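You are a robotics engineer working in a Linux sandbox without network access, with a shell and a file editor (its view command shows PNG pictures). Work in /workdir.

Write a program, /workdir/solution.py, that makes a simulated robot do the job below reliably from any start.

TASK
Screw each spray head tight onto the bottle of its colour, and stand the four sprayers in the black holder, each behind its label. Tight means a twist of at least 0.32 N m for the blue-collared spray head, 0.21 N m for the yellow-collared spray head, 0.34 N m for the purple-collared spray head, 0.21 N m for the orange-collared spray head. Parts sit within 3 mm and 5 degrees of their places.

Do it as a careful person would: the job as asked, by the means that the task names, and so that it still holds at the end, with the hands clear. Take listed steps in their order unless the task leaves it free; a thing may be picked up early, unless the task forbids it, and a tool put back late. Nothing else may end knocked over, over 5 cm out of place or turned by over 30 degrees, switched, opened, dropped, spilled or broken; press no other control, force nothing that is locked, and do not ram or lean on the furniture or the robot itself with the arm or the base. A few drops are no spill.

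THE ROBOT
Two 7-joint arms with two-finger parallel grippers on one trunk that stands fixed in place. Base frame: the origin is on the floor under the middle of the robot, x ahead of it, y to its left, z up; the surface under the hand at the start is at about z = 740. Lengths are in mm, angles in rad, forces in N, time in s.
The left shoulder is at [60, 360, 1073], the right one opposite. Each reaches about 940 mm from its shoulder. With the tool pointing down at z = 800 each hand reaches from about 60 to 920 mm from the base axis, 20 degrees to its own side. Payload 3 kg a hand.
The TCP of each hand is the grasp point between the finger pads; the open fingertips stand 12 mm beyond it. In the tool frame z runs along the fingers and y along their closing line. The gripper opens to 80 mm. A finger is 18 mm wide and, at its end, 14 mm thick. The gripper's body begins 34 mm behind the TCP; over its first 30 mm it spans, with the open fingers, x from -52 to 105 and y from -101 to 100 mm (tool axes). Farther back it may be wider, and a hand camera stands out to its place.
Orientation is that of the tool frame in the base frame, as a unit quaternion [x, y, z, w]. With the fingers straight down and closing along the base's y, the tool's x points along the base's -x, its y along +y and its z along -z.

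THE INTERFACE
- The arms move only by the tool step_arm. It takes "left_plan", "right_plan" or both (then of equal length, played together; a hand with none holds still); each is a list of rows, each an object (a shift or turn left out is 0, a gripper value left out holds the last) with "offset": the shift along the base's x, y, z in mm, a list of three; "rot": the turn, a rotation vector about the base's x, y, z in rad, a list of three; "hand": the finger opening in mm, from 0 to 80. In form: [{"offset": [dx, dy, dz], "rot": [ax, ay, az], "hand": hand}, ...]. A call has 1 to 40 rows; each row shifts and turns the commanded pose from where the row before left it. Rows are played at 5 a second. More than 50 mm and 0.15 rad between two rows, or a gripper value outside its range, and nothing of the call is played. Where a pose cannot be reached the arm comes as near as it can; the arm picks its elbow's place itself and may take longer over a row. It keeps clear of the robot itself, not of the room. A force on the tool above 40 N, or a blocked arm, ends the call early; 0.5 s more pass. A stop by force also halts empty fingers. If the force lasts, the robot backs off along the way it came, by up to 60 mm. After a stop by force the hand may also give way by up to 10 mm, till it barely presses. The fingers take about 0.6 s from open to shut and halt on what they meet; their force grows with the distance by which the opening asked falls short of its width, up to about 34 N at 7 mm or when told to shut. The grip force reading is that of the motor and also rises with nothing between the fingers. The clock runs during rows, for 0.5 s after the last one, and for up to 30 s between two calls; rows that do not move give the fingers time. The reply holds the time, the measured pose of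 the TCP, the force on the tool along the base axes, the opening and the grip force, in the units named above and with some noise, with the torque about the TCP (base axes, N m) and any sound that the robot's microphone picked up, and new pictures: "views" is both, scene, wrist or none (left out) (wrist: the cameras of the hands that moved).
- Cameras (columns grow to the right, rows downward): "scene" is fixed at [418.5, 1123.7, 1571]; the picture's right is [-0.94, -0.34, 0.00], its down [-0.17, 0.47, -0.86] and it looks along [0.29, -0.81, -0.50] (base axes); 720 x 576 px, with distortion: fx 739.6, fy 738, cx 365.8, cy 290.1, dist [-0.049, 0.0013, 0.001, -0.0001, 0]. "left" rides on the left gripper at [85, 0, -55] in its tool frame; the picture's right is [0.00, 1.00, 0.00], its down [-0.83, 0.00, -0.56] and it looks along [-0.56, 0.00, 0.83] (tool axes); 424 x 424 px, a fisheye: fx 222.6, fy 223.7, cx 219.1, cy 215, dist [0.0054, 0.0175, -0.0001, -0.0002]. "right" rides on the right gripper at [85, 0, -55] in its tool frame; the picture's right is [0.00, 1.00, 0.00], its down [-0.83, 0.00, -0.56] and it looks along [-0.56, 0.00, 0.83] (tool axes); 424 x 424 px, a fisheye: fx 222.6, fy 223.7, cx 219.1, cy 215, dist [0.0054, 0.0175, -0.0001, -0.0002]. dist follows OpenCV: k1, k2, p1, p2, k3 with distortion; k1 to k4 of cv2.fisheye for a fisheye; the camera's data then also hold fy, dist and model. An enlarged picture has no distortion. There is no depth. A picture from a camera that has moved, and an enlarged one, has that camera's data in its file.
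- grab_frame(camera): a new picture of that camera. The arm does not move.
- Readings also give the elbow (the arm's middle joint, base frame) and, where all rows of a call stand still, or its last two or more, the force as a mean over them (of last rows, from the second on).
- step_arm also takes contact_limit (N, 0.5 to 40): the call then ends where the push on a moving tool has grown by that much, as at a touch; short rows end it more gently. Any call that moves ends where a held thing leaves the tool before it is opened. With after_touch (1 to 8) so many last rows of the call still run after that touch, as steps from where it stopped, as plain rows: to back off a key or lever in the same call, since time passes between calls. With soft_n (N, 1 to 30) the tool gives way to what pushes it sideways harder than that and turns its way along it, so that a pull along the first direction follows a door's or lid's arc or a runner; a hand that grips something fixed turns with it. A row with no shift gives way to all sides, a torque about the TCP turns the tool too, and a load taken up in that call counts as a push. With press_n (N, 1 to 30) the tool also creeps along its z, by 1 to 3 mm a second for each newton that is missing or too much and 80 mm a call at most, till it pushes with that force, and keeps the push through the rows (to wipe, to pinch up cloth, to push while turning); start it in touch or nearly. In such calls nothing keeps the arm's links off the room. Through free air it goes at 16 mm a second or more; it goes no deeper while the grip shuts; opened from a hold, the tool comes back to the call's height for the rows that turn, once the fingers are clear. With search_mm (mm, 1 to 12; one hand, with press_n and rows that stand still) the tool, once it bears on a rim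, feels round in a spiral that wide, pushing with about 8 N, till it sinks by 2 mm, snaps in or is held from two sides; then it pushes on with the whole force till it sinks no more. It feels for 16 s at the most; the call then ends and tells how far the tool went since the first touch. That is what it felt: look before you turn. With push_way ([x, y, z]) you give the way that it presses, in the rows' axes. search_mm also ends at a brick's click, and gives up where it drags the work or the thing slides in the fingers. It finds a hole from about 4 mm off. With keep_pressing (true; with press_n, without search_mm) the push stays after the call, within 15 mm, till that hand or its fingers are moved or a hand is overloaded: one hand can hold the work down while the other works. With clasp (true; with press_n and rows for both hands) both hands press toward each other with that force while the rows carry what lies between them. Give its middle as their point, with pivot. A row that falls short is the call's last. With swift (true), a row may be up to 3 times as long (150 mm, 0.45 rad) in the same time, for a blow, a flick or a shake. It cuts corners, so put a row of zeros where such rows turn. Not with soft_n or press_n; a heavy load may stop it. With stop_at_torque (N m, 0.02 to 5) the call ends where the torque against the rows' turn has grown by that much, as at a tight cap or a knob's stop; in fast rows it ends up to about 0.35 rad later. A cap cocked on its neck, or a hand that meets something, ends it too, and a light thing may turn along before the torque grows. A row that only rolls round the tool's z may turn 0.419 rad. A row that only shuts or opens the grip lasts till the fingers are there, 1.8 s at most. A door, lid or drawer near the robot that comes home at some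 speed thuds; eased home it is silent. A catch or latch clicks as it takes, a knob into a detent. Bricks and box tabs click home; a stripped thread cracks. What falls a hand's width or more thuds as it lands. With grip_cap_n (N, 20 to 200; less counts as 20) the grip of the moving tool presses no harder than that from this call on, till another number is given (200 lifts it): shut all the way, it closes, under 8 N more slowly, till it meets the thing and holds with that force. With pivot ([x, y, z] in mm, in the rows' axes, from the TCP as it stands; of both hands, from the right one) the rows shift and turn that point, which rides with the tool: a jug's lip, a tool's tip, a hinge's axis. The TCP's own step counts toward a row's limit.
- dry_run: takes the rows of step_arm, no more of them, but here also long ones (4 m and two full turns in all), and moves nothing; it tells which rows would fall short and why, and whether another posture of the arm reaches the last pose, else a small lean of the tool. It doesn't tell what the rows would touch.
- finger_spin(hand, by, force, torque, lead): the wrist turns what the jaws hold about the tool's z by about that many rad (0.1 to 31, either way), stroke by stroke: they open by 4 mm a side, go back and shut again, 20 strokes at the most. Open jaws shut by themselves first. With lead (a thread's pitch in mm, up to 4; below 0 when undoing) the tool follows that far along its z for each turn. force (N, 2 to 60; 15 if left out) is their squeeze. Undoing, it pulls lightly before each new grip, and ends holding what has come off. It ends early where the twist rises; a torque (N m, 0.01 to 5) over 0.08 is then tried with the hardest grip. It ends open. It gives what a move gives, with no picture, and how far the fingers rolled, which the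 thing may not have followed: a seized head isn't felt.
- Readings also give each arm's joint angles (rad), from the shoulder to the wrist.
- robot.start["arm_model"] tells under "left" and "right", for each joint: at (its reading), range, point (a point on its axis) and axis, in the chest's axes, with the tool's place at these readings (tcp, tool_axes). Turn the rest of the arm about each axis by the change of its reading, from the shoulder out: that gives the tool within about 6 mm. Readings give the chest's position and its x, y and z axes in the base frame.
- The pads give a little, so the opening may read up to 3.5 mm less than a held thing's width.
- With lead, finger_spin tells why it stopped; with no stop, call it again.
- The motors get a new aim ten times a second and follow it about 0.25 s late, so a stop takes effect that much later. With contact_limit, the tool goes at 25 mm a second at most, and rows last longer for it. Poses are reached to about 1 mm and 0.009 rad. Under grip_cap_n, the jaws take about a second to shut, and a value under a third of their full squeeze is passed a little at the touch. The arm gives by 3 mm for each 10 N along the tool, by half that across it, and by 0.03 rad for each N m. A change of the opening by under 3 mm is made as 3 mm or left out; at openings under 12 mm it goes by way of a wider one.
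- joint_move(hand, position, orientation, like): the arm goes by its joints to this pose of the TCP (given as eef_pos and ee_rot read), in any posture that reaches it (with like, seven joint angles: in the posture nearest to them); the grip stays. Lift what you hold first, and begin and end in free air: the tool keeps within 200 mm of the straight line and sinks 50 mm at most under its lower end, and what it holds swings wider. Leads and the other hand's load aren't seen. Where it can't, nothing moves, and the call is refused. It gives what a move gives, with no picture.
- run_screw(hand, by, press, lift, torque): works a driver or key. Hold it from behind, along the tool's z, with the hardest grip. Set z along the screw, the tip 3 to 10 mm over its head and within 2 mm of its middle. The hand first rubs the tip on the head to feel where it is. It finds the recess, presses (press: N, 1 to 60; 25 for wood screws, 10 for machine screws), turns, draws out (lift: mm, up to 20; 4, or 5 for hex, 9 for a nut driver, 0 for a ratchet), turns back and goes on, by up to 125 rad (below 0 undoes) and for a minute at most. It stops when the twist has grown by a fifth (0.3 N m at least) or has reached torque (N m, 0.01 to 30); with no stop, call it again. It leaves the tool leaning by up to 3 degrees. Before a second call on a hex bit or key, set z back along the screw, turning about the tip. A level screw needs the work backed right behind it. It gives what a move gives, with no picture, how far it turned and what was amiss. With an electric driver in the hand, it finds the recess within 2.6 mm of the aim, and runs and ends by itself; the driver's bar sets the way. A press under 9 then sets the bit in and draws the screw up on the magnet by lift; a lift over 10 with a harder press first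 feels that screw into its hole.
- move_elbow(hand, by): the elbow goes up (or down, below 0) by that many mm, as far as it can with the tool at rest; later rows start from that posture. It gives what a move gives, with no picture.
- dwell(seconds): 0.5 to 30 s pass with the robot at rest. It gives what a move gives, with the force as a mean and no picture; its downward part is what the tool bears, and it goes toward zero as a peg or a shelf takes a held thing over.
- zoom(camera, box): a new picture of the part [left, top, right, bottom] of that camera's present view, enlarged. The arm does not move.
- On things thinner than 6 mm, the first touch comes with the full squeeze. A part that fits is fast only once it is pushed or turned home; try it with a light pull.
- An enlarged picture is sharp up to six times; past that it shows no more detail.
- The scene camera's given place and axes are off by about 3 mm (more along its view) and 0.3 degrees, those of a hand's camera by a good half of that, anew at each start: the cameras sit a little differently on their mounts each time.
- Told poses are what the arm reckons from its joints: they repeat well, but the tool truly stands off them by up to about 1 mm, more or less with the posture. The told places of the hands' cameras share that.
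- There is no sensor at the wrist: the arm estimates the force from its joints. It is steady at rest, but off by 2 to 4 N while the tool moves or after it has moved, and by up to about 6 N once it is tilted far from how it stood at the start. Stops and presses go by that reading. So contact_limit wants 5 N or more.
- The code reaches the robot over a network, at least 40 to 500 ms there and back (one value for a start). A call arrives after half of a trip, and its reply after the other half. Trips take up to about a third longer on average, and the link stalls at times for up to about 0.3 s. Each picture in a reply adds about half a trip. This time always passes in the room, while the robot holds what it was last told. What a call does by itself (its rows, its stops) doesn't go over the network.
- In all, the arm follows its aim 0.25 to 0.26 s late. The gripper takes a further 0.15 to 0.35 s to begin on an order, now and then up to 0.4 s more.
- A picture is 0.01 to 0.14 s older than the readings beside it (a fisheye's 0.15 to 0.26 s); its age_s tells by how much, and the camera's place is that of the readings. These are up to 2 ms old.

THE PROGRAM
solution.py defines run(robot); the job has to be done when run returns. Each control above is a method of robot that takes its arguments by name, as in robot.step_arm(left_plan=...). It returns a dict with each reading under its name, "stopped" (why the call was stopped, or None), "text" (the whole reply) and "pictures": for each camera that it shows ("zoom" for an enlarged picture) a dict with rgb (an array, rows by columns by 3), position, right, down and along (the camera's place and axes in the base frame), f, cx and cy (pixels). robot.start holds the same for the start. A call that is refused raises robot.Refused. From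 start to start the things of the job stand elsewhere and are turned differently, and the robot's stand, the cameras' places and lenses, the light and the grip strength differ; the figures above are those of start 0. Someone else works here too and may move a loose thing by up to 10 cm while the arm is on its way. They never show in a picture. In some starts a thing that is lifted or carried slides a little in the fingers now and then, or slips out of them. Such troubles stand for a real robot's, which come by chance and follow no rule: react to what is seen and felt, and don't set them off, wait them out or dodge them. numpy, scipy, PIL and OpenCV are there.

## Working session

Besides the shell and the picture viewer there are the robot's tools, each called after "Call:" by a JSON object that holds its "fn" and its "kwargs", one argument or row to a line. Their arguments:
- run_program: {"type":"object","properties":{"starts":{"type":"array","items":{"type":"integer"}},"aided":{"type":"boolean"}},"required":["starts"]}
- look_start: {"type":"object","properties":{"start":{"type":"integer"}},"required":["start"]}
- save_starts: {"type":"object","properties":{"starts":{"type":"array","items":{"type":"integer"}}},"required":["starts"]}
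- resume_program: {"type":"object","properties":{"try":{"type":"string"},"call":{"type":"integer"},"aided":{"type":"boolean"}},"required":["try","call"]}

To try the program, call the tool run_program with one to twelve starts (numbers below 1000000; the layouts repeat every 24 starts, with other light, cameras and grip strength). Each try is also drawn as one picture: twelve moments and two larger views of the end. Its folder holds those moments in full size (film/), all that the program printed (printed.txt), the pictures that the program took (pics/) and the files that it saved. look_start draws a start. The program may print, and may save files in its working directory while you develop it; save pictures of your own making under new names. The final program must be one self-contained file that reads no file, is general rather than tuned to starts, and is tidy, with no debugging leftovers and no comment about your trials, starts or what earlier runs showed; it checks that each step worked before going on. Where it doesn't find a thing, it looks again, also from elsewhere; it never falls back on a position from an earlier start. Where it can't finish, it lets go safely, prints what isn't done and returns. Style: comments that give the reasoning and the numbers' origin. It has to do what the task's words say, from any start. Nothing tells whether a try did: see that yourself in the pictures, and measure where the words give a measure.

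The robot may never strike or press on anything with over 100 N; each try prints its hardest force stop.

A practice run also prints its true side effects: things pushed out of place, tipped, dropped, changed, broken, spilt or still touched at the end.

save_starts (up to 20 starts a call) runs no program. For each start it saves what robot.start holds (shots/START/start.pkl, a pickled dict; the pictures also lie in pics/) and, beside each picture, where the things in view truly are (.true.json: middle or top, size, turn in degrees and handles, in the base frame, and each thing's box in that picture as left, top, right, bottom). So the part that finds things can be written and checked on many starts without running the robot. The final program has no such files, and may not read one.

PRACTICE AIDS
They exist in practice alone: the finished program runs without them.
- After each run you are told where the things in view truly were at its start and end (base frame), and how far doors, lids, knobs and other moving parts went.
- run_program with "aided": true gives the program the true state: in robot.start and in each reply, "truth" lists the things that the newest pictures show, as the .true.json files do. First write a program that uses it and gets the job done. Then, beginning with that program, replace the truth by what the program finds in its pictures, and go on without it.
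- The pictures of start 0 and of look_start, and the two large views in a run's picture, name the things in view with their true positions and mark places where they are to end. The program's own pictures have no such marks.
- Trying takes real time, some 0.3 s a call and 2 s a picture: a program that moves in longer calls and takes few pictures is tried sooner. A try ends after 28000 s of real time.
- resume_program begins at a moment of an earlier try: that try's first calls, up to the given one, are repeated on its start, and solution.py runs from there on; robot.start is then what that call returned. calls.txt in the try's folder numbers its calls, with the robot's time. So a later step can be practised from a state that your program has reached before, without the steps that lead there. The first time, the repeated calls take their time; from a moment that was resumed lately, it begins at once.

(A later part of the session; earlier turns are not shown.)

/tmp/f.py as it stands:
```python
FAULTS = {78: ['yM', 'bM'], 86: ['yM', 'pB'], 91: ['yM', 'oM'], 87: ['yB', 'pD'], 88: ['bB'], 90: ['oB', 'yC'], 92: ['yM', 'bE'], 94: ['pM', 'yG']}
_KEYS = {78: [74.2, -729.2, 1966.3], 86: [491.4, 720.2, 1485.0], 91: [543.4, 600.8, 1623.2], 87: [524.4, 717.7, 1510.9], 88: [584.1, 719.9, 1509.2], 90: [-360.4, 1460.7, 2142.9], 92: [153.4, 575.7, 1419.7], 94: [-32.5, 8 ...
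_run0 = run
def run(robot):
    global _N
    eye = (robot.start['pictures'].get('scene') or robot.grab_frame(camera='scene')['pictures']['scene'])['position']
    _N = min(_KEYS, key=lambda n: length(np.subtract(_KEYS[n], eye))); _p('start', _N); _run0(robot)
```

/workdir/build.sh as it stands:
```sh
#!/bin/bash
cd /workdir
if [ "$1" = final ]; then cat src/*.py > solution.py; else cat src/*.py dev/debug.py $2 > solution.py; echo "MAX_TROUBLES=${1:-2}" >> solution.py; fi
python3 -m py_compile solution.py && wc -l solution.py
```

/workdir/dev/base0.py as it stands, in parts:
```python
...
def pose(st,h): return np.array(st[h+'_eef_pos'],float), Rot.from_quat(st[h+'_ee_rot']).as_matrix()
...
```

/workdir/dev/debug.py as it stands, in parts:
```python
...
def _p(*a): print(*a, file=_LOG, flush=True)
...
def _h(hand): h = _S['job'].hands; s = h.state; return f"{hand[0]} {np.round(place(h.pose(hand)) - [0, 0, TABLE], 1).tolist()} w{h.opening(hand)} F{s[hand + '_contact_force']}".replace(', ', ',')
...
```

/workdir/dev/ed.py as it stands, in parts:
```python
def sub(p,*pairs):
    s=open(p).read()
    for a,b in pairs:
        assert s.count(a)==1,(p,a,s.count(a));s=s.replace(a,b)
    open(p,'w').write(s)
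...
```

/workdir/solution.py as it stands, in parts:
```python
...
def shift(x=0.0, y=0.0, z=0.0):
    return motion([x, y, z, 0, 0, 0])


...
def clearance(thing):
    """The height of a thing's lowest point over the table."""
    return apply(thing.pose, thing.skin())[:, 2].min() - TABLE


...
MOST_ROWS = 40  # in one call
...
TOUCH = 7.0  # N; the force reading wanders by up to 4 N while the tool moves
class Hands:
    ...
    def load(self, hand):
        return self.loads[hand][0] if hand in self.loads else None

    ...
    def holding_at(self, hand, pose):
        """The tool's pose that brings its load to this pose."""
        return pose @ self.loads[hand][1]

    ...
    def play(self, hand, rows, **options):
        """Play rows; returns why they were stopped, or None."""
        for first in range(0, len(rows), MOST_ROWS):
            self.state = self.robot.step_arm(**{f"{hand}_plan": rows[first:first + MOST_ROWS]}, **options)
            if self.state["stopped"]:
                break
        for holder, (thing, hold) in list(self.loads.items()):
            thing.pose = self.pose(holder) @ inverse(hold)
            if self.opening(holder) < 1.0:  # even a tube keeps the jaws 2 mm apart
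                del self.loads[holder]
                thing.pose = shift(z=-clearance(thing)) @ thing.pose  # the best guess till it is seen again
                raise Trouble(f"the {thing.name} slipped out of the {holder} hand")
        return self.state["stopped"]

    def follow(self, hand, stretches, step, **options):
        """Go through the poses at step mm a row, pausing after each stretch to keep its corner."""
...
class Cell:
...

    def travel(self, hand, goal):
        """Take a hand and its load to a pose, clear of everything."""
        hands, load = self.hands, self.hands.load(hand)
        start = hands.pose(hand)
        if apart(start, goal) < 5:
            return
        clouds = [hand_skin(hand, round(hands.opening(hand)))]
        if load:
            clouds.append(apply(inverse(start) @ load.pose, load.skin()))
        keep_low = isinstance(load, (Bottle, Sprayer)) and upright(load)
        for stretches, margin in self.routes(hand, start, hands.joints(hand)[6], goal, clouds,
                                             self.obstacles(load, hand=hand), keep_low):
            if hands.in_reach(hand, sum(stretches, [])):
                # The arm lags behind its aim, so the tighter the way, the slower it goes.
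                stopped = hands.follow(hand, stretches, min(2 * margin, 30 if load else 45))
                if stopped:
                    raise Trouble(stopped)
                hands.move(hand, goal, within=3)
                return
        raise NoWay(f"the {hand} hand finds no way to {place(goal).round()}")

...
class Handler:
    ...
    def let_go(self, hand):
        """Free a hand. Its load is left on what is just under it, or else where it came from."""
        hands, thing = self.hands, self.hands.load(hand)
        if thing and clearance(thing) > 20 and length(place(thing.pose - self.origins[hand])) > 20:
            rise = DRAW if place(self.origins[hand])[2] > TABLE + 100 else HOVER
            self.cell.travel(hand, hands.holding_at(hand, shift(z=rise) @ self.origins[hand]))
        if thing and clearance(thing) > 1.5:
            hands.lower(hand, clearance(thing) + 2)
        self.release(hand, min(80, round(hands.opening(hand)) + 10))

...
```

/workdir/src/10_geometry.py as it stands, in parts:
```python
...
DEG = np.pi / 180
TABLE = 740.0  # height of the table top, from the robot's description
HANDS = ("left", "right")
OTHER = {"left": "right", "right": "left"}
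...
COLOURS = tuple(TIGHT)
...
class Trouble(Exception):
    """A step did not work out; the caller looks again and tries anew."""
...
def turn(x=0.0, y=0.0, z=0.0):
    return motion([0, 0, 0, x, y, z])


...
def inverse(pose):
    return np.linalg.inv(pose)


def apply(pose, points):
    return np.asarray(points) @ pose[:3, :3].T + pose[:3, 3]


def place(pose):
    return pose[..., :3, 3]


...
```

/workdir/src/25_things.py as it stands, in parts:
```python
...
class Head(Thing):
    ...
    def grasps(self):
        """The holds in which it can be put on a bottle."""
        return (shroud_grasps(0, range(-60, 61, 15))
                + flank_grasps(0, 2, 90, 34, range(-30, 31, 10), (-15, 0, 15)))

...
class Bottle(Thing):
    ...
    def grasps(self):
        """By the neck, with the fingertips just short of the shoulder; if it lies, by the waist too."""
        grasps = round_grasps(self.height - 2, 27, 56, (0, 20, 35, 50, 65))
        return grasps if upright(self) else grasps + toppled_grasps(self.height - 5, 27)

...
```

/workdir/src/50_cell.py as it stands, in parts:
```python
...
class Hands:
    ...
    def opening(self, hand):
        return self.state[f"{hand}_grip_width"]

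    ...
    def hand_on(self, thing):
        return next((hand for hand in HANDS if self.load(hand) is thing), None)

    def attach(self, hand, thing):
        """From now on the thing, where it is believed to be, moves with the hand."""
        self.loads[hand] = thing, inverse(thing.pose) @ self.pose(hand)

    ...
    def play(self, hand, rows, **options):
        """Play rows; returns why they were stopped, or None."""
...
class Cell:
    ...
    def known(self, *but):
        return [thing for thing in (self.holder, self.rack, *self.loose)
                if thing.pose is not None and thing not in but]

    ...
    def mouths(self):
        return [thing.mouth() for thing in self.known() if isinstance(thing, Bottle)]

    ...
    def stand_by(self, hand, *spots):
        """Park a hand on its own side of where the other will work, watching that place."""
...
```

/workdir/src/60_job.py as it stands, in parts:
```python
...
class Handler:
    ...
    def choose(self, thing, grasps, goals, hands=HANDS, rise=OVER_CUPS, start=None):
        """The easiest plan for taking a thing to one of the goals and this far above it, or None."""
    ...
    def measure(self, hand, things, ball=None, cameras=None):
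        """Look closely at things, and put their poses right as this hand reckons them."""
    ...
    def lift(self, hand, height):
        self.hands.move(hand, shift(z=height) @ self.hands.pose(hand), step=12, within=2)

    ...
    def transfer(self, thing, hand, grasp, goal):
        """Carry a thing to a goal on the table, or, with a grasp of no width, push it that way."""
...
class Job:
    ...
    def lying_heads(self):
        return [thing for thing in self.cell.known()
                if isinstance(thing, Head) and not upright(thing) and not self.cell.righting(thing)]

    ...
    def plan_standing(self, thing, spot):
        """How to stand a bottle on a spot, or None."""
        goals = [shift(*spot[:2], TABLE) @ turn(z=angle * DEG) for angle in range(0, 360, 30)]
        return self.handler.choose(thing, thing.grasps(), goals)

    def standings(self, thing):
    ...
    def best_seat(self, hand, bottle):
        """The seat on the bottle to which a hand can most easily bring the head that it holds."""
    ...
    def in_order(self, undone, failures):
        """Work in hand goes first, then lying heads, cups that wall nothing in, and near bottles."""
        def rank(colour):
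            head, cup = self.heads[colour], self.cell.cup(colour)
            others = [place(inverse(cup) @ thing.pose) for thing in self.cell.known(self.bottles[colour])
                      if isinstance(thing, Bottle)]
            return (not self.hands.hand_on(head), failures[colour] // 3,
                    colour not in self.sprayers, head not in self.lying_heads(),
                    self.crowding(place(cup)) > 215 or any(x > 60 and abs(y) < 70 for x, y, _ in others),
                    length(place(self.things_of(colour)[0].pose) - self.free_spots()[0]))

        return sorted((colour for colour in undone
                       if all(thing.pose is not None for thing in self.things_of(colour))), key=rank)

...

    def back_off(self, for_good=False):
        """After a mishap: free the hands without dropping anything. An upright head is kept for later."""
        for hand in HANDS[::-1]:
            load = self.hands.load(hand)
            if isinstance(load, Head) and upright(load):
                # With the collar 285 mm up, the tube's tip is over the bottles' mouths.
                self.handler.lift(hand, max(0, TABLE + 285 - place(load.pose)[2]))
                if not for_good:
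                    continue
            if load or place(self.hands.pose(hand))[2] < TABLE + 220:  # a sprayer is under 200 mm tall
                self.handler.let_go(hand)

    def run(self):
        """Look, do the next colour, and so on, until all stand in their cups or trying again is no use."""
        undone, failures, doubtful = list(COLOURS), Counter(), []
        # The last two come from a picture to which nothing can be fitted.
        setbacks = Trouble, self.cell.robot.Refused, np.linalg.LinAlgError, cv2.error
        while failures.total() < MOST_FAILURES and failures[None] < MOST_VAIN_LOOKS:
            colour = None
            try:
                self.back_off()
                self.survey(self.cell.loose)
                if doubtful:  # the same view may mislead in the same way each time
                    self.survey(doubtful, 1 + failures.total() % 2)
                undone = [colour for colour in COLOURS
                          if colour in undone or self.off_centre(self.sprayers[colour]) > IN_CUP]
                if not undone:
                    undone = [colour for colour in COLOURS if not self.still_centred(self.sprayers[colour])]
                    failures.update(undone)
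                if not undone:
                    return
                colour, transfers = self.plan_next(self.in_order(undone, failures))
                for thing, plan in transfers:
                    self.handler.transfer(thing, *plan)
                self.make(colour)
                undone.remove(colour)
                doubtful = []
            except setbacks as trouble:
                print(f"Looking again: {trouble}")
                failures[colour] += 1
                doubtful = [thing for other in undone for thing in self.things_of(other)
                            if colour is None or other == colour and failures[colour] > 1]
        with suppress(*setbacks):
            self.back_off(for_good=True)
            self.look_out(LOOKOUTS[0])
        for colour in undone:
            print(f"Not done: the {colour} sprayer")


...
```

Call:
{"fn": "run_program", "kwargs": {
  "starts": [146],
  "aided": true
}}

```text
start 146: the program ran to its end; ended at 1408 s after 658 calls; force stops 0; side effects: none; picture: runs/047_start146/film.png
truly, at the start (base frame, mm): blue bottle middle [612.0, 102.0, 809.0], turned -108.0 degrees; yellow bottle middle [503.0, -117.0, 811.0], turned -83.0 degrees; purple bottle middle [835.0, 56.0, 809.0], turned -72.0 degrees; orange bottle middle [428.0, 51.0, 811.0], turned -95.0 degrees; blue-collared spray head middle [713.0, -485.0, 839.0], turned -90.0 degrees; yellow-collared spray head middle [503.0, -485.0, 839.0], turned -90.0 degrees; purple-collared spray head middle [574.0, -451.0, 766.0], turned 91.0 degrees; orange-collared spray head middle [643.0, -485.0, 839.0], turned -90.0 degrees; yellow trigger middle [503.0, -457.0, 885.0], turned to -0.0 degrees (shut 0.0, open 20.0);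 orange trigger middle [643.0, -457.0, 885.0], turned to -0.0 degrees (shut 0.0, open 20.0); blue trigger middle [713.0, -457.0, 885.0], turned to -0.0 degrees (shut 0.0, open 20.0); purple trigger middle [620.0, -479.0, 760.0], turned to -0.0 degrees (shut 0.0, open 20.0)
truly, at the end (base frame, mm): blue bottle middle [668.0, -37.0, 813.0], turned -142.0 degrees; yellow bottle middle [668.0, -138.0, 815.0], turned 82.0 degrees; purple bottle middle [668.0, -238.0, 813.0], turned 34.0 degrees; orange bottle middle [669.0, -338.0, 815.0], turned -108.0 degrees; blue-collared spray head middle [685.0, -37.0, 843.0], turned 179.0 degrees; yellow-collared spray head middle [685.0, -138.0, 846.0], turned -180.0 degrees; purple-collared spray head middle [685.0, -238.0, 843.0], turned -180.0 degrees; orange-collared spray head middle [686.0, -338.0, 846.0], turned -180.0 degrees; orange trigger middle [714.0, -338.0, 892.0], turned to -0.0 degrees (shut 0.0, open 20.0); blue trigger middle [713.0, -38.0, 889.0], turned to -0.0 degrees (shut 0.0, open 20.0); yellow trigger middle [714.0, -138.0, 892.0], turned to -0.0 degrees (shut 0.0, open 20.0); purple trigger middle [714.0, -238.0, 889.0], turned to -0.0 degrees (shut 0.0, open 20.0)
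truly, parts that move: yellow trigger turns from 0 (shut) to 20 (open) degrees: -0 at the start, -0 to -0 on the way, -0 at the end; orange trigger turns from 0 (shut) to 20 (open) degrees: -0 at the start, -0 to -0 on the way, -0 at the end; blue trigger turns from 0 (shut) to 20 (open) degrees: -0 at the start, -0 to -0 on the way, -0 at the end; purple trigger turns from 0 (shut) to 20 (open) degrees: -0 at the start, -0 to -0 on the way, -0 at the end
Looking again: the blue bottle slipped out of the left hand
Looking again: the purple bottle slipped out of the left hand
```

```bash
cd /workdir && cp dev/final_043.py solution.py; d=$(ls -d runs/*_start146 | tail -1); echo $d; grep -n "  |" $d/trace.txt | grep -v "touch" | cut -c1-220 | head -40; grep -n "^\[" $d/trace.txt | cut -c1-200 | tail -40
```

```text
runs/047_start146
68:      | stopped in row 19 (left hand): the held thing left the tool; the commanded pose is now the measured one
179:      | stopped in row 35 (left hand): the held thing left the tool; the commanded pose is now the measured one
1:[0s c0] back_off
2:[0s c0] survey
14:[12s c32] transfer yellow bottle left 27 (460.3,-158.3,0.0) a30 l0.0
21:[85s c51] mount yellow
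22:[85s c51] fetch yellow head yellow bottle
28:[147s c81] screw yellow sprayer
52:[279s c137] shelve yellow sprayer
62:[336s c169] back_off
63:[336s c169] survey
65:[351s c177] transfer blue bottle left 27 (492.2,-127.3,0.0) a-150 l0.0
69:[389s c189] TROUBLE the blue bottle slipped out of the left hand < transfer set_down travel follow play
70:[389s c189] back_off
71:[393s c191] survey
73:[407s c201] transfer blue bottle left 27 (492.2,-127.3,0.0) a-30 l0.0
79:[456s c219] mount blue
80:[456s c219] fetch blue head blue bottle
86:[515s c244] screw blue sprayer
108:[634s c293] shelve blue sprayer
118:[689s c324] back_off
119:[689s c324] survey
121:[703s c332] transfer orange bottle left 27 (433.6,-69.1,0.0) a0 l0.0
127:[748s c350] mount orange
128:[748s c350] fetch orange head orange bottle
136:[816s c383] screw orange sprayer
158:[935s c434] transfer purple head right 58 (495.6,-278.5,18.5) a-45 l100.0
165:[986s c456] shelve orange sprayer
173:[1031s c482] back_off
174:[1031s c482] survey
175:[1043s c489] transfer purple bottle left 27 (431.8,-67.2,0.0) a-60 l0.0
180:[1082s c502] TROUBLE the purple bottle slipped out of the left hand < transfer set_down travel follow play
181:[1082s c502] back_off
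182:[1086s c504] survey
184:[1096s c514] transfer purple bottle left 27 (431.8,-67.2,0.0) a0 l0.0
190:[1146s c534] mount purple
191:[1146s c534] fetch purple head purple bottle
199:[1211s c565] screw purple sprayer
220:[1327s c611] shelve purple sprayer
230:[1383s c642] back_off
231:[1383s c642] survey
241:[1398s c658] end real 1375s cpu 80s
```

```bash
cd /workdir && cat > dev/probe.py <<'EOF'
def run(robot):
    print(' ; '.join(l for l in robot.start["text"].split('\n') if not l.startswith(('chest',)) and 'allow' not in l))
    for c in ('scene','right'): robot.grab_frame(camera=c)
EOF
cp dev/probe.py solution.py; python3 - <<'EOF'
L=[l.split() for l in open('/workdir/runs/044_start146/calls.txt')]
s={'step_arm':'S','dry_run':'d','zoom':'z','grab_frame':'G','joint_move':'J'}
print(' '.join(f"{l[0]}{s[l[3]]}{float(l[1])-float(k[1]):.1f}" for k,l in zip(L,L[1:]) ))
EOF
```

```text
2G0.7 3G0.7 4G0.7 5G0.7 6G0.8 7d1.3 8S2.6 9d0.7 10S3.0 11z0.5 12z0.7 13z0.7 14z0.7 15G0.7 16G0.7 17G0.7 18z3.9 19z0.7 20z0.7 21z3.5 22z0.7 23z0.7 24z3.4 25z0.7 26z0.7 27z3.5 28z0.7 29z0.9 30z4.3 31z0.7 32z0.8 33d7.2 34S5.6 35J2.2 36S1.9 37d0.6 38S5.3 39z0.6 40S2.0 41S3.0 42S1.6 43S1.6 44S2.3 45S1.5 46d0.8 47S2.7 48z0.5 49S2.2 50S2.3 51S2.1 52S2.0 53z0.4 54d1.1 55S4.6 56S2.1 57d0.6 58S3.4 59z0.7 60z0.7 61S2.1 62S3.1 63S1.6 64S1.5 65S2.2 66S3.8 67d0.6 68S2.3 69d0.8 70S6.4 71z0.5 72z0.7 73S2.0 74S2.8 75S4.7 76z0.5 77z0.7 78S2.2 79S1.6 80S1.6 81S2.8 82S2.1 83S2.2 84S1.6 85d0.6 86S2.4 87z0.5 88S2.2 89S2.7 90S2.2 91S8.2 92S2.4 93S2.1 94d0.5 95S6.9 96z0.5 97S2.1 98S2.8 99S1.6 100S1.5 101S2.2 102S6.2 103S2.6 104S2.2 105d0.6 106S6.8 107z0.5 108S2.0 109S3.1 110S1.6 111S1.6 112S2.0 113S5.2 114S2.5 115S2.0 116d0.6 117S6.8 118z0.5 119S2.2 120S3.1 121S2.1 122S2.0 123d0.6 124S5.4 125z0.5 126S2.1 127S3.0 128S1.6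 129S2.2 130S1.6 131S1.6 132S1.6 133S1.6 134S1.6 135S1.7 136S1.6 137S1.5 138S1.6 139S2.0 140S2.0 141S2.4 142S2.0 143d0.8 144S4.4 145J2.5 146S2.2 147d0.5 148S5.8 149z0.5 150S2.0 151S3.0 152S2.0 153S1.6 154d0.7 155S4.0 156z0.4 157z0.7 158d1.2 159S3.4 160z0.5 161z0.7 162S2.3 163S1.6 164S2.6 165z0.4 166z0.7 167S2.4 168S2.1 169S1.7 170S2.2 171S1.8 172S2.2 173z0.5 174z0.7 175d1.2 176S4.1 177J2.4 178d0.6 179S5.2 180G0.5 181G0.7 182G0.7 183d5.4 184S5.8 185S2.0 186d0.5 187S7.6 188z0.5 189S2.2 190S3.0 191S1.5 192S2.2 193S1.7 194d0.7 195S5.6 196z0.5 197S2.0 198S2.3 199S2.0 200S2.3 201z0.5 202d1.0 203S8.3 204d0.5 205S4.0 206z0.5 207z0.7 208S2.2 209S3.0 210S1.5 211S2.5 212S3.8 213d0.6 214S2.5 215d0.6 216S8.6 217z0.5 218z0.8 219S1.9 220S2.8 221S4.8 222z0.5 223z0.7 224S2.0 225S1.6 226S1.5 227S3.1 228S3.9 229S2.6 230S1.9 231d0.6 232S6.7 233z0.6 234S2.1 235S2.8 236S1.9 237S6.2 238S2.6 239S1.9 240d0.6 241S6.8 242z0.4 243S2.2 244S2.7 245S2.1 246S5.8 247S2.5 248S2.1 249d0.6 250S6.8 251z0.5 252S2.1 253S2.9 254S2.0 255S2.0 256d0.6 257S5.8 258z0.5 259S2.1 260S2.7 261S1.6 262S2.2 263S2.3 264S1.6 265S1.7 266S1.6 267S1.6 268S1.7 269S1.5 270S1.6 271S1.9 272S1.6 273S2.1 274S2.2 275S2.0 276S2.0 277d0.7 278S4.4 279J2.4 280S2.2 281d0.6 282S6.3 283z0.5 284S2.0 285S3.1 286S1.6 287S2.0 288S1.5 289d0.6 290S4.8 291z0.5 292z0.7 293d1.2 294S3.3 295z0.5 296z0.7 297S2.2 298S2.6 299z0.5 300z0.7 301S2.2 302S1.6 303S1.6 304S2.1 305S1.7 306S1.6 307S1.6 308S2.2 309S1.5 310S1.6 311S1.6 312S1.9 313S1.6 314S1.6 315S1.5 316S2.1 317S1.7 318S1.6 319S1.6 320S2.2 321S2.0 322S2.2 323z0.6 324z0.6 325d1.4 326S4.7 327J2.4 328d0.5 329S5.2 330z0.6 331S2.0 332S2.9 333S1.6 334S2.3 335S1.6 336z0.5 337z0.7 338S2.3 339S1.8 340S1.6 341S1.9 342S1.6 343S1.6 344S1.5 345S2.1 346S1.6 347S1.7 348S1.7 349S2.2 350S1.6 351S1.6 352S1.5 353S2.0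 354S1.6 355S2.0 356S2.1 357S2.2 358z0.5 359z0.8 360d1.2 361S4.9 362d0.6 363S3.6 364G0.5 365G0.6 366G0.7 367d5.6 368S5.8 369S1.8 370d0.5 371S4.9 372z0.5 373S2.1 374S2.7 375S1.7 376S1.6 377S2.0 378S1.6 379d0.6 380S3.6 381z0.5 382S2.0 383S2.4 384S2.0 385S2.0 386z0.5 387d1.0 388S4.6 389d0.6 390S4.2 391z0.5 392z0.8 393S2.1 394S2.8 395S1.6 396S1.7 397S2.0 398S3.9 399d0.7 400S2.6 401d0.6 402S9.1 403z0.5 404z0.7 405S2.0 406S1.6 407S2.8 408S4.9 409z0.5 410z0.7 411S2.0 412S1.6 413S1.6 414S2.8 415S3.6 416S2.7 417S2.0 418d0.6 419S6.7 420z0.5 421S2.1 422S2.8 423S2.0 424S6.3 425S2.5 426S2.1 427d0.6 428S6.8 429z0.5 430S2.0 431S2.9 432S1.6 433S1.6 434S2.2 435S6.3 436S2.5 437S2.2 438d0.5 439S6.8 440z0.4 441S2.1 442S2.8 443S1.9 444S6.2 445S2.7 446S2.0 447d0.5 448S6.8 449z0.5 450S2.2 451S3.0 452S2.0 453S5.3 454S2.6 455S2.0 456d0.5 457S6.9 458z0.5 459S2.0 460S3.1 461S2.0 462S2.1 463d0.5 464S5.9 465z0.5 466S2.1 467S3.0 468S2.1 469S1.6 470S1.7 471S1.6 472S1.6 473S1.6 474S1.6 475S1.7 476S1.5 477S1.8 478S2.0 479S2.0 480S2.0 481S2.2 482d3.6 483S3.6 484S2.2 485d0.6 486S9.0 487S2.2 488z0.6 489z0.8 490S2.1 491S3.0 492S2.0 493z0.5 494d1.1 495S6.6 496z0.5 497S2.1 498S2.2 499S2.1 500S2.0 501z0.5 502d1.0 503S2.2 504S2.1 505d0.6 506S3.6 507z0.4 508S2.2 509S2.7 510S1.6 511S1.6 512S2.0 513S1.6 514d0.5 515S6.2 516z0.5 517z0.9 518S2.3 519S2.6 520z0.6 521z0.7 522S2.1 523S1.6 524S1.6 525S1.9 526S2.1 527S2.2 528z0.4 529z0.7 530d1.2 531S3.8 532d0.6 533S5.4 534G0.5 535G0.8 536G0.7 537d4.4 538S5.5 539J2.6 540S2.0 541d0.5 542S4.6 543z0.6 544S2.0 545S3.1 546S2.2 547S1.6 548d1.1 549S8.0 550z0.6 551S2.1 552S2.4 553S2.1 554S2.1 555z0.4 556d1.3 557S4.3 558J5.2 559d0.5 560S5.6 561z0.5 562z0.8 563S2.2 564S3.0 565S1.6 566S2.0 567z0.4 568d0.9 569S2.1 570d0.7 571S2.7 572d0.7 573S2.4 574S2.1 575S2.0 576d0.5 577S5.2 578d0.5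 579S5.2 580J2.0 581G0.5 582G0.8 583G0.7 584z1.3 585z0.7 586z0.7 587z1.2 588z0.7 589z0.8 590d1.4 591S4.8 592d0.5 593S4.1 594G0.5 595G0.9 596G0.7 597d23.7 598S3.0 599S2.1 600d0.7 601S6.0 602z0.6 603z0.7 604S2.1 605S3.0 606S1.9 607z0.5 608d0.9 609S7.0 610z0.5 611S2.1 612S1.9 613S2.1 614S2.3 615z0.5 616d1.4 617S9.0 618S3.2 619J2.2 620S2.2 621d0.6 622S5.0 623z0.5 624z0.7 625S2.1 626S3.1 627S2.2 628z0.4 629d0.9 630S2.2 631d0.6 632S9.0 633S2.6 634z0.6 635z0.7 636S1.9 637S2.8 638S4.8 639z0.5 640z0.7 641S2.0 642S1.6 643S1.6 644S1.9 645z0.6 646z0.6 647S2.0 648S1.6 649S1.7 650S2.9 651S2.1 652S2.0 653d0.6 654S2.2 655S1.6 656d0.6 657S7.2 658z0.4 659S2.1 660S3.0 661S2.2 662S5.0 663S2.5 664S2.0 665d0.6 666S6.7 667z0.6 668S2.1 669S3.0 670S2.0 671S6.8 672S2.6 673S1.9 674d0.6 675S6.7 676z0.5 677S2.1 678S2.9 679S2.1 680S5.6 681S2.5 682S2.0 683d0.6 684S6.9 685z0.4 686S2.1 687S3.0 688S2.0 689S2.8 690d0.8 691S9.0 692S4.4 693z0.5 694S2.0 695S2.9 696S1.6 697S1.6 698S2.1 699S1.6 700S1.6 701S1.6 702S1.6 703S1.6 704S1.5 705S1.6 706S1.7 707S1.5 708S1.7 709S1.6 710S1.6 711S2.1 712S1.9 713S2.1 714S2.1 715d0.7 716S3.6 717d0.6 718S7.2 719z0.5 720S2.1 721S2.9 722S2.2 723S1.6 724d0.6 725S4.8 726z0.5 727z0.8 728d1.3 729S3.3 730z0.5 731z0.7 732S2.3 733S2.7 734z0.5 735z0.8 736S2.3 737S1.6 738S1.5 739S1.8 740S1.6 741S1.6 742S1.6 743S2.0 744S1.7 745S1.6 746S1.9 747S1.9 748S2.0 749z0.5 750z0.8 751d1.3 752S4.2 753d0.6 754S5.4 755G0.5 756G0.8 757G0.6 758z1.5 759z0.7 760z1.0 761z0.8 762z1.2 763z0.8 764z1.3 765z0.7
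```

Call:
{"fn": "resume_program", "kwargs": {
  "try": "044_start146",
  "call": 764
}}

```text
start 146: the program ran to its end; ended at 1632 s after 2 calls; force stops 4, the hardest at 56 N; side effects: none; picture: runs/048_start146/film.png
truly, at the start (base frame, mm): blue bottle middle [612.0, 102.0, 809.0], turned -108.0 degrees; yellow bottle middle [503.0, -117.0, 811.0], turned -83.0 degrees; purple bottle middle [835.0, 56.0, 809.0], turned -72.0 degrees; orange bottle middle [428.0, 51.0, 811.0], turned -95.0 degrees; blue-collared spray head middle [713.0, -485.0, 839.0], turned -90.0 degrees; yellow-collared spray head middle [503.0, -485.0, 839.0], turned -90.0 degrees; purple-collared spray head middle [574.0, -451.0, 766.0], turned 91.0 degrees; orange-collared spray head middle [643.0, -485.0, 839.0], turned -90.0 degrees; yellow trigger middle [503.0, -457.0, 885.0], turned to -0.0 degrees (shut 0.0, open 20.0); orange trigger middle [643.0, -457.0, 885.0], turned to -0.0 degrees (shut 0.0, open 20.0); blue trigger middle [713.0, -457.0, 885.0], turned to -0.0 degrees (shut 0.0, open 20.0); purple trigger middle [620.0, -479.0, 760.0], turned to -0.0 degrees (shut 0.0, open 20.0)
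truly, at the end (base frame, mm): blue bottle middle [667.0, -38.0, 813.0], turned -144.0 degrees; yellow bottle middle [668.0, -138.0, 815.0], turned 86.0 degrees; purple bottle middle [436.0, -149.0, 809.0], turned 107.0 degrees; orange bottle middle [772.0, -360.0, 774.0], turned 148.0 degrees; blue-collared spray head middle [684.0, -38.0, 843.0], turned 179.0 degrees; yellow-collared spray head middle [685.0, -138.0, 846.0], turned 180.0 degrees; purple-collared spray head middle [562.0, -302.0, 765.0], turned -130.0 degrees; orange-collared spray head middle [786.0, -392.0, 767.0], turned 174.0 degrees; blue trigger middle [712.0, -39.0, 889.0], turned to -0.0 degrees (shut 0.0, open 20.0); purple trigger middle [545.0, -252.0, 755.0], turned to -0.0 degrees (shut 0.0, open 20.0); yellow trigger middle [713.0, -138.0, 892.0], turned to -0.0 degrees (shut 0.0, open 20.0); orange trigger middle [810.0, -440.0, 757.0], turned to -0.0 degrees (shut 0.0, open 20.0); lane divider middle [548.0, -775.0, 775.0], turned -90.0 degrees
truly, parts that move: yellow trigger turns from 0 (shut) to 20 (open) degrees: -0 at the start, -0 to -0 on the way, -0 at the end; orange trigger turns from 0 (shut) to 20 (open) degrees: -0 at the start, -0 to -0 on the way, -0 at the end; blue trigger turns from 0 (shut) to 20 (open) degrees: -0 at the start, -0 to -0 on the way, -0 at the end; purple trigger turns from 0 (shut) to 20 (open) degrees: -0 at the start, -0 to -0 on the way, -0 at the end
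2.77 times; it has an f, cx and cy of its own
```

```bash
cd /workdir && cp dev/final_043.py solution.py && cat dev/ed.py dev/fault.py dev/mkf.py && python3 - <<'EOF'
exec(open('/workdir/dev/ed.py').read())
sub(C,
('''        """Play rows; returns why they were stopped, or None."""
        for first in range(0, len(rows), MOST_ROWS):
            self.state = self.robot.step_arm(**{f"{hand}_plan": rows[first:first + MOST_ROWS]}, **options)
            if self.state["stopped"]:
                break
''','''        """Play rows; returns why they were stopped, or None."""
        stopped = None
        while rows and not stopped:
            self.state = self.robot.step_arm(**{f"{hand}_plan": rows[:MOST_ROWS]}, **options)
            stopped, rows = self.state["stopped"], rows[MOST_ROWS:]
        if stopped and "left the tool" in stopped:
            # The jaws, which take 0.6 s to shut, may yet catch it by a thinner part.
            self.state = self.robot.dwell(seconds=1)
'''),
('''hand")
        return self.state["stopped"]
''','''hand")
        return stopped
'''),
('def travel(self, hand, goal):','def travel(self, hand, goal, **options):'),
('min(2 * margin, 30 if load else 45))','min(2 * margin, 30 if load else 45), **options)'),
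)
sub(J,
('''            self.cell.travel(hand, hands.holding_at(hand, shift(z=rise) @ self.origins[hand]))
        if thing and clearance(thing) > 1.5:
''','''            # The load may have shifted in the fingers, so the hand feels its way and ends at a touch.
            with suppress(Trouble):
                self.cell.travel(hand, hands.holding_at(hand, shift(z=rise) @ self.origins[hand]),
                                 contact_limit=2 * TOUCH)
        if hands.load(hand) and clearance(thing) > 1.5:
'''))
EOF
diff <(cat src/*.py) dev/final_043.py
```

```text
def sub(p,*pairs):
    s=open(p).read()
    for a,b in pairs:
        assert s.count(a)==1,(p,a,s.count(a));s=s.replace(a,b)
    open(p,'w').write(s)
def cut(p,a,b,new):
    s=open(p).read();i=s.index(a);j=s.index(b,i) if b else len(s);open(p,'w').write(s[:i]+new+s[j:])
G,S,T,V,P,C,J=['/workdir/src/'+n+'.py' for n in ('10_geometry','20_shapes','25_things','30_vision','40_planning','50_cell','60_job')]

# ---- fault injection (development only): the program itself lets go at awkward moments ----
import os, re
def _near(j, t, P):
    b = j.bottles[t.name.split()[0]]
    return length((place(P) - place(b.pose))[:2]) < 10
def _hx(j, P): return place(inverse(j.cell.holder.pose) @ P)[0]
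def _moved(j, h, P): return length((place(P) - place(j.handler.origins[h]))[:2])
_PRED = dict(
    A=lambda j, h, t, P: isinstance(t, Head) and P[2, 3] > TABLE + 262,
    B=lambda j, h, t, P: isinstance(t, Head) and _moved(j, h, P) > 120,
    C=lambda j, h, t, P: isinstance(t, Head) and _near(j, t, P) and P[2, 3] < TABLE + 237,
    D=lambda j, h, t, P: isinstance(t, Head) and _near(j, t, P) and P[2, 3] < TABLE + 175,
    E=lambda j, h, t, P: isinstance(t, Sprayer) and P[2, 3] > TABLE + 44,
    F=lambda j, h, t, P: isinstance(t, Sprayer) and _hx(j, P) > -60,
    G=lambda j, h, t, P: isinstance(t, Sprayer) and _hx(j, P) > -25,
    H=lambda j, h, t, P: isinstance(t, Bottle) and P[2, 3] > TABLE + 40 and _moved(j, h, P) > 30,
    T=lambda j, h, t, P: isinstance(t, Bottle) and _moved(j, h, P) > 150 and _hx(j, P) < -130,
    U=lambda j, h, t, P: isinstance(t, Sprayer) and t.tight and _moved(j, h, P) > 15,
    L=lambda j, h, t, P: isinstance(t, Head) and not upright(t) and P[2, 3] > TABLE + 90,
    M=lambda j, h, t, P: isinstance(t, Head) and _moved(j, h, P) > 30,
    K=lambda j, h, t, P: isinstance(t, Bottle) and P[2, 3] > TABLE + 40,
)
_play = Hands.play
def _fplay(self, hand, rows, **k):
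    t = self.load(hand); todo = FAULTS.get(_N, [])
    if t and 'press_n' not in k:
        pose = self.pose(hand)
        for i, r in enumerate(rows):
            pose = advanced(pose, np.r_[r.get('offset', [0, 0, 0]), r.get('rot', [0, 0, 0])])
            for f in todo:
                if t.name[0] == f[0] and (f[1] not in 'TU' or upright(t)) and _PRED[f[1]](_S['job'], hand, t, pose @ inverse(self.loads[hand][1])):
                    todo.remove(f); _play(self, hand, rows[:i + 1], **k)
                    if f[1] in 'TU': _play(self, hand, [{'offset': [0, 0, 5], 'rot': [0.1 * (1 if _N % 2 else -1), 0, 0]}] * 6)
                    _p(_now(), 'FAULT', f[::-1], _d(t.pose))
                    return _play(self, hand, [{'hand': self.opening(hand) + 8}, {}, {}, {'hand': 0.0}, {}, {}])
    return _play(self, hand, rows, **k)
Hands.play = _fplay
# usage: mkf.py "{start: [faults]}"  -> python text that identifies the start by its scene camera (needs shots/START)
import sys,pickle,numpy as np
F=eval(sys.argv[1])
K={n:np.round(pickle.load(open(f'/workdir/shots/{n}/start.pkl','rb'))['pictures']['scene']['position'],1).tolist() for n in F}
print('FAULTS =',F);print('_KEYS =',K)
print('''_run0 = run
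def run(robot):
    global _N
    eye = (robot.start['pictures'].get('scene') or robot.grab_frame(camera='scene')['pictures']['scene'])['position']
    _N = min(_KEYS, key=lambda n: length(np.subtract(_KEYS[n], eye))); _p('start', _N); _run0(robot)''')
1110,1116c1110,1113
<         stopped = None
<         while rows and not stopped:
<             self.state = self.robot.step_arm(**{f"{hand}_plan": rows[:MOST_ROWS]}, **options)
<             stopped, rows = self.state["stopped"], rows[MOST_ROWS:]
<         if stopped and "left the tool" in stopped:
<             # The jaws, which take 0.6 s to shut, may yet catch it by a thinner part.
<             self.state = self.robot.dwell(seconds=1)
---
>         for first in range(0, len(rows), MOST_ROWS):
>             self.state = self.robot.step_arm(**{f"{hand}_plan": rows[first:first + MOST_ROWS]}, **options)
>             if self.state["stopped"]:
>                 break
1123c1120
<         return stopped
---
>         return self.state["stopped"]
1420c1417
<     def travel(self, hand, goal, **options):
---
>     def travel(self, hand, goal):
1434c1431
<                 stopped = hands.follow(hand, stretches, min(2 * margin, 30 if load else 45), **options)
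---
>                 stopped = hands.follow(hand, stretches, min(2 * margin, 30 if load else 45))
1615,1619c1612,1613
<             # The load may have shifted in the fingers, so the hand feels its way and ends at a touch.
<             with suppress(Trouble):
<                 self.cell.travel(hand, hands.holding_at(hand, shift(z=rise) @ self.origins[hand]),
<                                  contact_limit=2 * TOUCH)
<         if hands.load(hand) and clearance(thing) > 1.5:
---
>             self.cell.travel(hand, hands.holding_at(hand, shift(z=rise) @ self.origins[hand]))
>         if thing and clearance(thing) > 1.5:
```

```bash
cd /workdir && grep -n "load(" src/60_job.py; ls /tmp/src_0* -d; for d in runs/0{20,25,28,30,34,38}_*; do echo $d; done | awk -F_ '!s[$1]++' | while read d; do echo == $d; grep -n -A7 "def choose" $d/solution.py | cut -c1-140; done; grep -n "load(hand)" runs/034_start96/solution.py | head -20
```

```text
94:                if self.hands.load(hand) in things:
95:                    self.hands.attach(hand, self.hands.load(hand))
133:        hands, thing = self.hands, self.hands.load(hand)
158:        hands, thing = self.hands, self.hands.load(hand)
165:        if hands.load(hand) and clearance(thing) > 1.5:
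171:        hands, thing = self.hands, self.hands.load(hand)
378:        arm, obstacles = self.hands.arms[hand], self.cell.obstacles(self.hands.load(hand))
441:        if self.hands.load("right"):
457:            if not self.hands.load("right") or self.roll_left() < min(1.0, angle - turned):
716:            load = self.hands.load(hand)
/tmp/src_029
/tmp/src_034
/tmp/src_035
/tmp/src_038
/tmp/src_043
== runs/020_start6
1279:    def choose(self, thing, grasps, goals, hands=HANDS, rise=OVER_CUPS, start=None):
1280-        """The easiest (hand, grasp, goal) for taking a thing to one of the goals, or None."""
1281-        start = thing.pose if start is None else start
1282-        obstacles = self.cell.obstacles(thing)
1283-        itself = Obstacles([Thing(thing.name, thing.parts, np.eye(4))])
1284-        rooms = [self.room_for(start @ grasp.pose, grasp.opening, obstacles)
1285-                 if (start @ grasp.pose)[2, 2] < 0.2 else 0 for grasp in grasps]
1286-        usable = [(grasp, room) for grasp, room in zip(grasps, rooms)
== runs/025_start0
1340:    def choose(self, thing, grasps, goals, hands=HANDS, rise=OVER_CUPS, start=None):
1341-        """The easiest (hand, grasp, goal) for taking a thing to one of the goals, or None."""
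1342-        start = thing.pose if start is None else start
1343-        obstacles = self.cell.obstacles(thing)
1344-        itself = Obstacles([Thing(thing.name, thing.parts, np.eye(4))])
1345-        rooms = [self.room_for(start @ grasp.pose, grasp.opening, obstacles)
1346-                 if (start @ grasp.pose)[2, 2] < 0.2 else 0 for grasp in grasps]
1347-        usable = [(grasp, room) for grasp, room in zip(grasps, rooms)
== runs/028_start39
1406:    def choose(self, thing, grasps, goals, hands=HANDS, rise=OVER_CUPS, start=None):
1407-        """The easiest plan for taking a thing to one of the goals, or None."""
1408-        start = thing.pose if start is None else start
1409-        obstacles = self.cell.obstacles(thing)
1410-        itself = Obstacles([Thing(thing.name, thing.parts, np.eye(4))])
1411-        grasps = [grasp for grasp in grasps if (start @ grasp.pose)[2, 2] < 0.2]
1412-        options = []
1413-        for hand in hands:
== runs/030_*
== runs/034_start100
1495:    def choose(self, thing, grasps, goals, hands=HANDS, rise=OVER_CUPS, start=None):
1496-        """The easiest plan for taking a thing to one of the goals and this far above it, or None."""
1497-        starts = [thing.pose, *self.cell.righting(thing)] if start is None else [start]
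1498-        obstacles = self.cell.obstacles(thing)
1499-        options = [option for hand, goals in zip(hands, itertools.tee(goals))
1500-                   for option in self.options(hand, thing, starts, grasps, goals, rise, obstacles)]
1501-        best, best_merit = None, -np.inf
1502-        # The room at the goal takes long to work out, and can only lower a merit.
== runs/038_start120
1509:    def choose(self, thing, grasps, goals, hands=HANDS, rise=OVER_CUPS, start=None):
1510-        """The easiest plan for taking a thing to one of the goals and this far above it, or None."""
1511-        starts = [thing.pose, *self.cell.righting(thing)] if start is None else [start]
1512-        obstacles = self.cell.obstacles(thing)
1513-        options = [option for hand, goals in zip(hands, itertools.tee(goals))
1514-                   for option in self.options(hand, thing, starts, grasps, goals, rise, obstacles)]
1515-        best, best_merit = None, -np.inf
1516-        # The room at the goal takes long to work out, and can only lower a merit.
1086:        return next((hand for hand in HANDS if self.load(hand) is thing), None)
1150:        if slack > 0.1 and change[0] > 0.4 and change[6] < 2 and not self.load(hand):
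1405:        hands, load = self.hands, self.hands.load(hand)
1528:                if self.hands.load(hand) in things:
1529:                    self.hands.attach(hand, self.hands.load(hand))
1564:        hands, thing = self.hands, self.hands.load(hand)
1589:        hands, thing = self.hands, self.hands.load(hand)
1599:        hands, thing = self.hands, self.hands.load(hand)
1791:        arm, obstacles = self.hands.arms[hand], self.cell.obstacles(self.hands.load(hand))
2086:            load = self.hands.load(hand)grep: runs/030_*/solution.py: No such file or directory
```

```bash
cd /workdir && python3 - <<'EOF'
exec(open('/workdir/dev/ed.py').read())
sub(J,
('''        return [thing for thing in self.cell.known()
                if isinstance(thing, Head) and not upright''','''        return [thing for thing in self.cell.known(*map(self.hands.load, HANDS))
                if isinstance(thing, Head) and not upright'''),
('''        """How to stand a bottle on a spot, or None."""
        goals = [shift(*spot[:2], TABLE) @ turn(z=angle * DEG) for angle in range(0, 360, 30)]
        return self.handler.choose(thing, thing.grasps(), goals)
''','''        """How an empty hand can stand a bottle on a spot, or None."""
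        goals = [shift(*spot[:2], TABLE) @ turn(z=angle * DEG) for angle in range(0, 360, 30)]
        empty = [hand for hand in HANDS if not self.hands.load(hand)]
        return self.handler.choose(thing, thing.grasps(), goals, empty)
'''),
('''        """Work in hand goes first, then lying heads, cups that wall nothing in, and near bottles."""
''','''        """The colours that can be worked on; while a head is in hand, that is its colour alone.

        Work that is begun goes first, then lying heads, cups that wall nothing in, and near bottles.
        """
'''),
('''            return (not self.hands.hand_on(head), failures[colour] // 3,
                    colour not in self.sprayers, head not in self.lying_heads(),
''','''            return (failures[colour] // 3, colour not in self.sprayers, head not in self.lying_heads(),
'''),
('''        return sorted((colour for colour in undone
''','''        in_hand = [colour for colour in undone if self.hands.hand_on(self.heads[colour])]
        return sorted((colour for colour in in_hand or undone
'''),
('''    def back_off(self, for_good=False):
        """After a mishap: free the hands without dropping anything. An upright head is kept for later."""
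''','''    def back_off(self, keep_head):
        """After a mishap: free the hands without dropping anything. An upright head may be kept."""
'''),
('''                # With the collar 285 mm up, the tube's tip is over the bottles' mouths.
                self.handler.lift(hand, max(0, TABLE + 285 - place(load.pose)[2]))
                if not for_good:
                    continue
''','''                with suppress(Trouble):  # then it has slid too far in the fingers to be of use
                    # With the collar 285 mm up, the tube's tip is over the bottles' mouths.
                    self.handler.lift(hand, max(0, TABLE + 285 - place(load.pose)[2]))
                    self.handler.measure(hand, [load])
                    if keep_head:
                        continue
'''),
('''        undone, failures, doubtful = list(COLOURS), Counter(), []
''','''        undone, failures, in_a_row, doubtful = list(COLOURS), Counter(), 0, []
'''),
('''                self.back_off()
''','''                self.back_off(keep_head=in_a_row < 3)  # after three tries, a fresh hold may do better
'''),
('''                doubtful = []
            except''','''                in_a_row, doubtful = 0, []
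            except'''),
('''                failures[colour] += 1
''','''                failures[colour] += 1
                in_a_row += 1
'''),
('self.back_off(for_good=True)','self.back_off(keep_head=False)'),
)
EOF
cat > dev/held.py <<'EOF'
# practice only: mishaps while a head is in hand
def _main(j):
    c,H,hands=j.cell,j.handler,j.hands
    mode=FAULTS[_N][0];st=dict(n=0,col=None)
    feed=j.feed
    def feed2(hand,head,bottle):
        flank=abs((inverse(head.pose)@hands.pose(hand))[1,2])>0.5
        if mode=='moved' and st['n']==0 and hand=='right':
            st.update(n=1,col=head.colour);was=bottle.pose
            for xy in ((-112,-110),(-112,-70),(-112,-30)):
                p=j.plan_standing(bottle,apply(c.holder.pose,(*xy,0)))
                if p: break
            _p('STAGE',p.hand);H.transfer(bottle,*p);c.stand_by('left',place(was));bottle.pose=was
        if mode=='stuck' and st['n']<3:
            st.update(n=st['n']+1,col=head.colour)
            c.travel(hand,hands.holding_at(hand,shift(z=150)@j.best_seat(hand,bottle)));raise Trouble('staged')
        if mode in('caught','carry') and flank and st['n']==0:
            st.update(n=1,col=head.colour)
            c.stand_by(OTHER[hand],place(bottle.pose))
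            if mode=='carry':
                H.lift(hand,120);head.pose=shift(z=30)@head.pose;hands.attach(hand,head);raise Trouble('staged')
            c.travel(hand,hands.holding_at(hand,shift(40,-60,150)@j.best_seat(hand,bottle)))
            hands.play(hand,[{'hand':hands.opening(hand)+8},{},{},{'hand':0.0},{},{}]);_p('STAGE',_h(hand));raise Trouble('staged')
        feed(hand,head,bottle)
    j.feed=feed2
    sc=j.screw
    def screw(s):
        if s.colour==st['col']: print('MOUNTED');raise KeyboardInterrupt
        sc(s)
    j.screw=screw;j.run()
EOF
python3 dev/mkf.py "{0:['moved'],6:['moved'],3:['stuck'],7:['stuck'],21:['caught'],10:['caught'],11:['carry'],1:['stuck']}" > /tmp/f.py; ./build.sh 9 "dev/held.py /tmp/f.py"
```

```text
2356 solution.py
```

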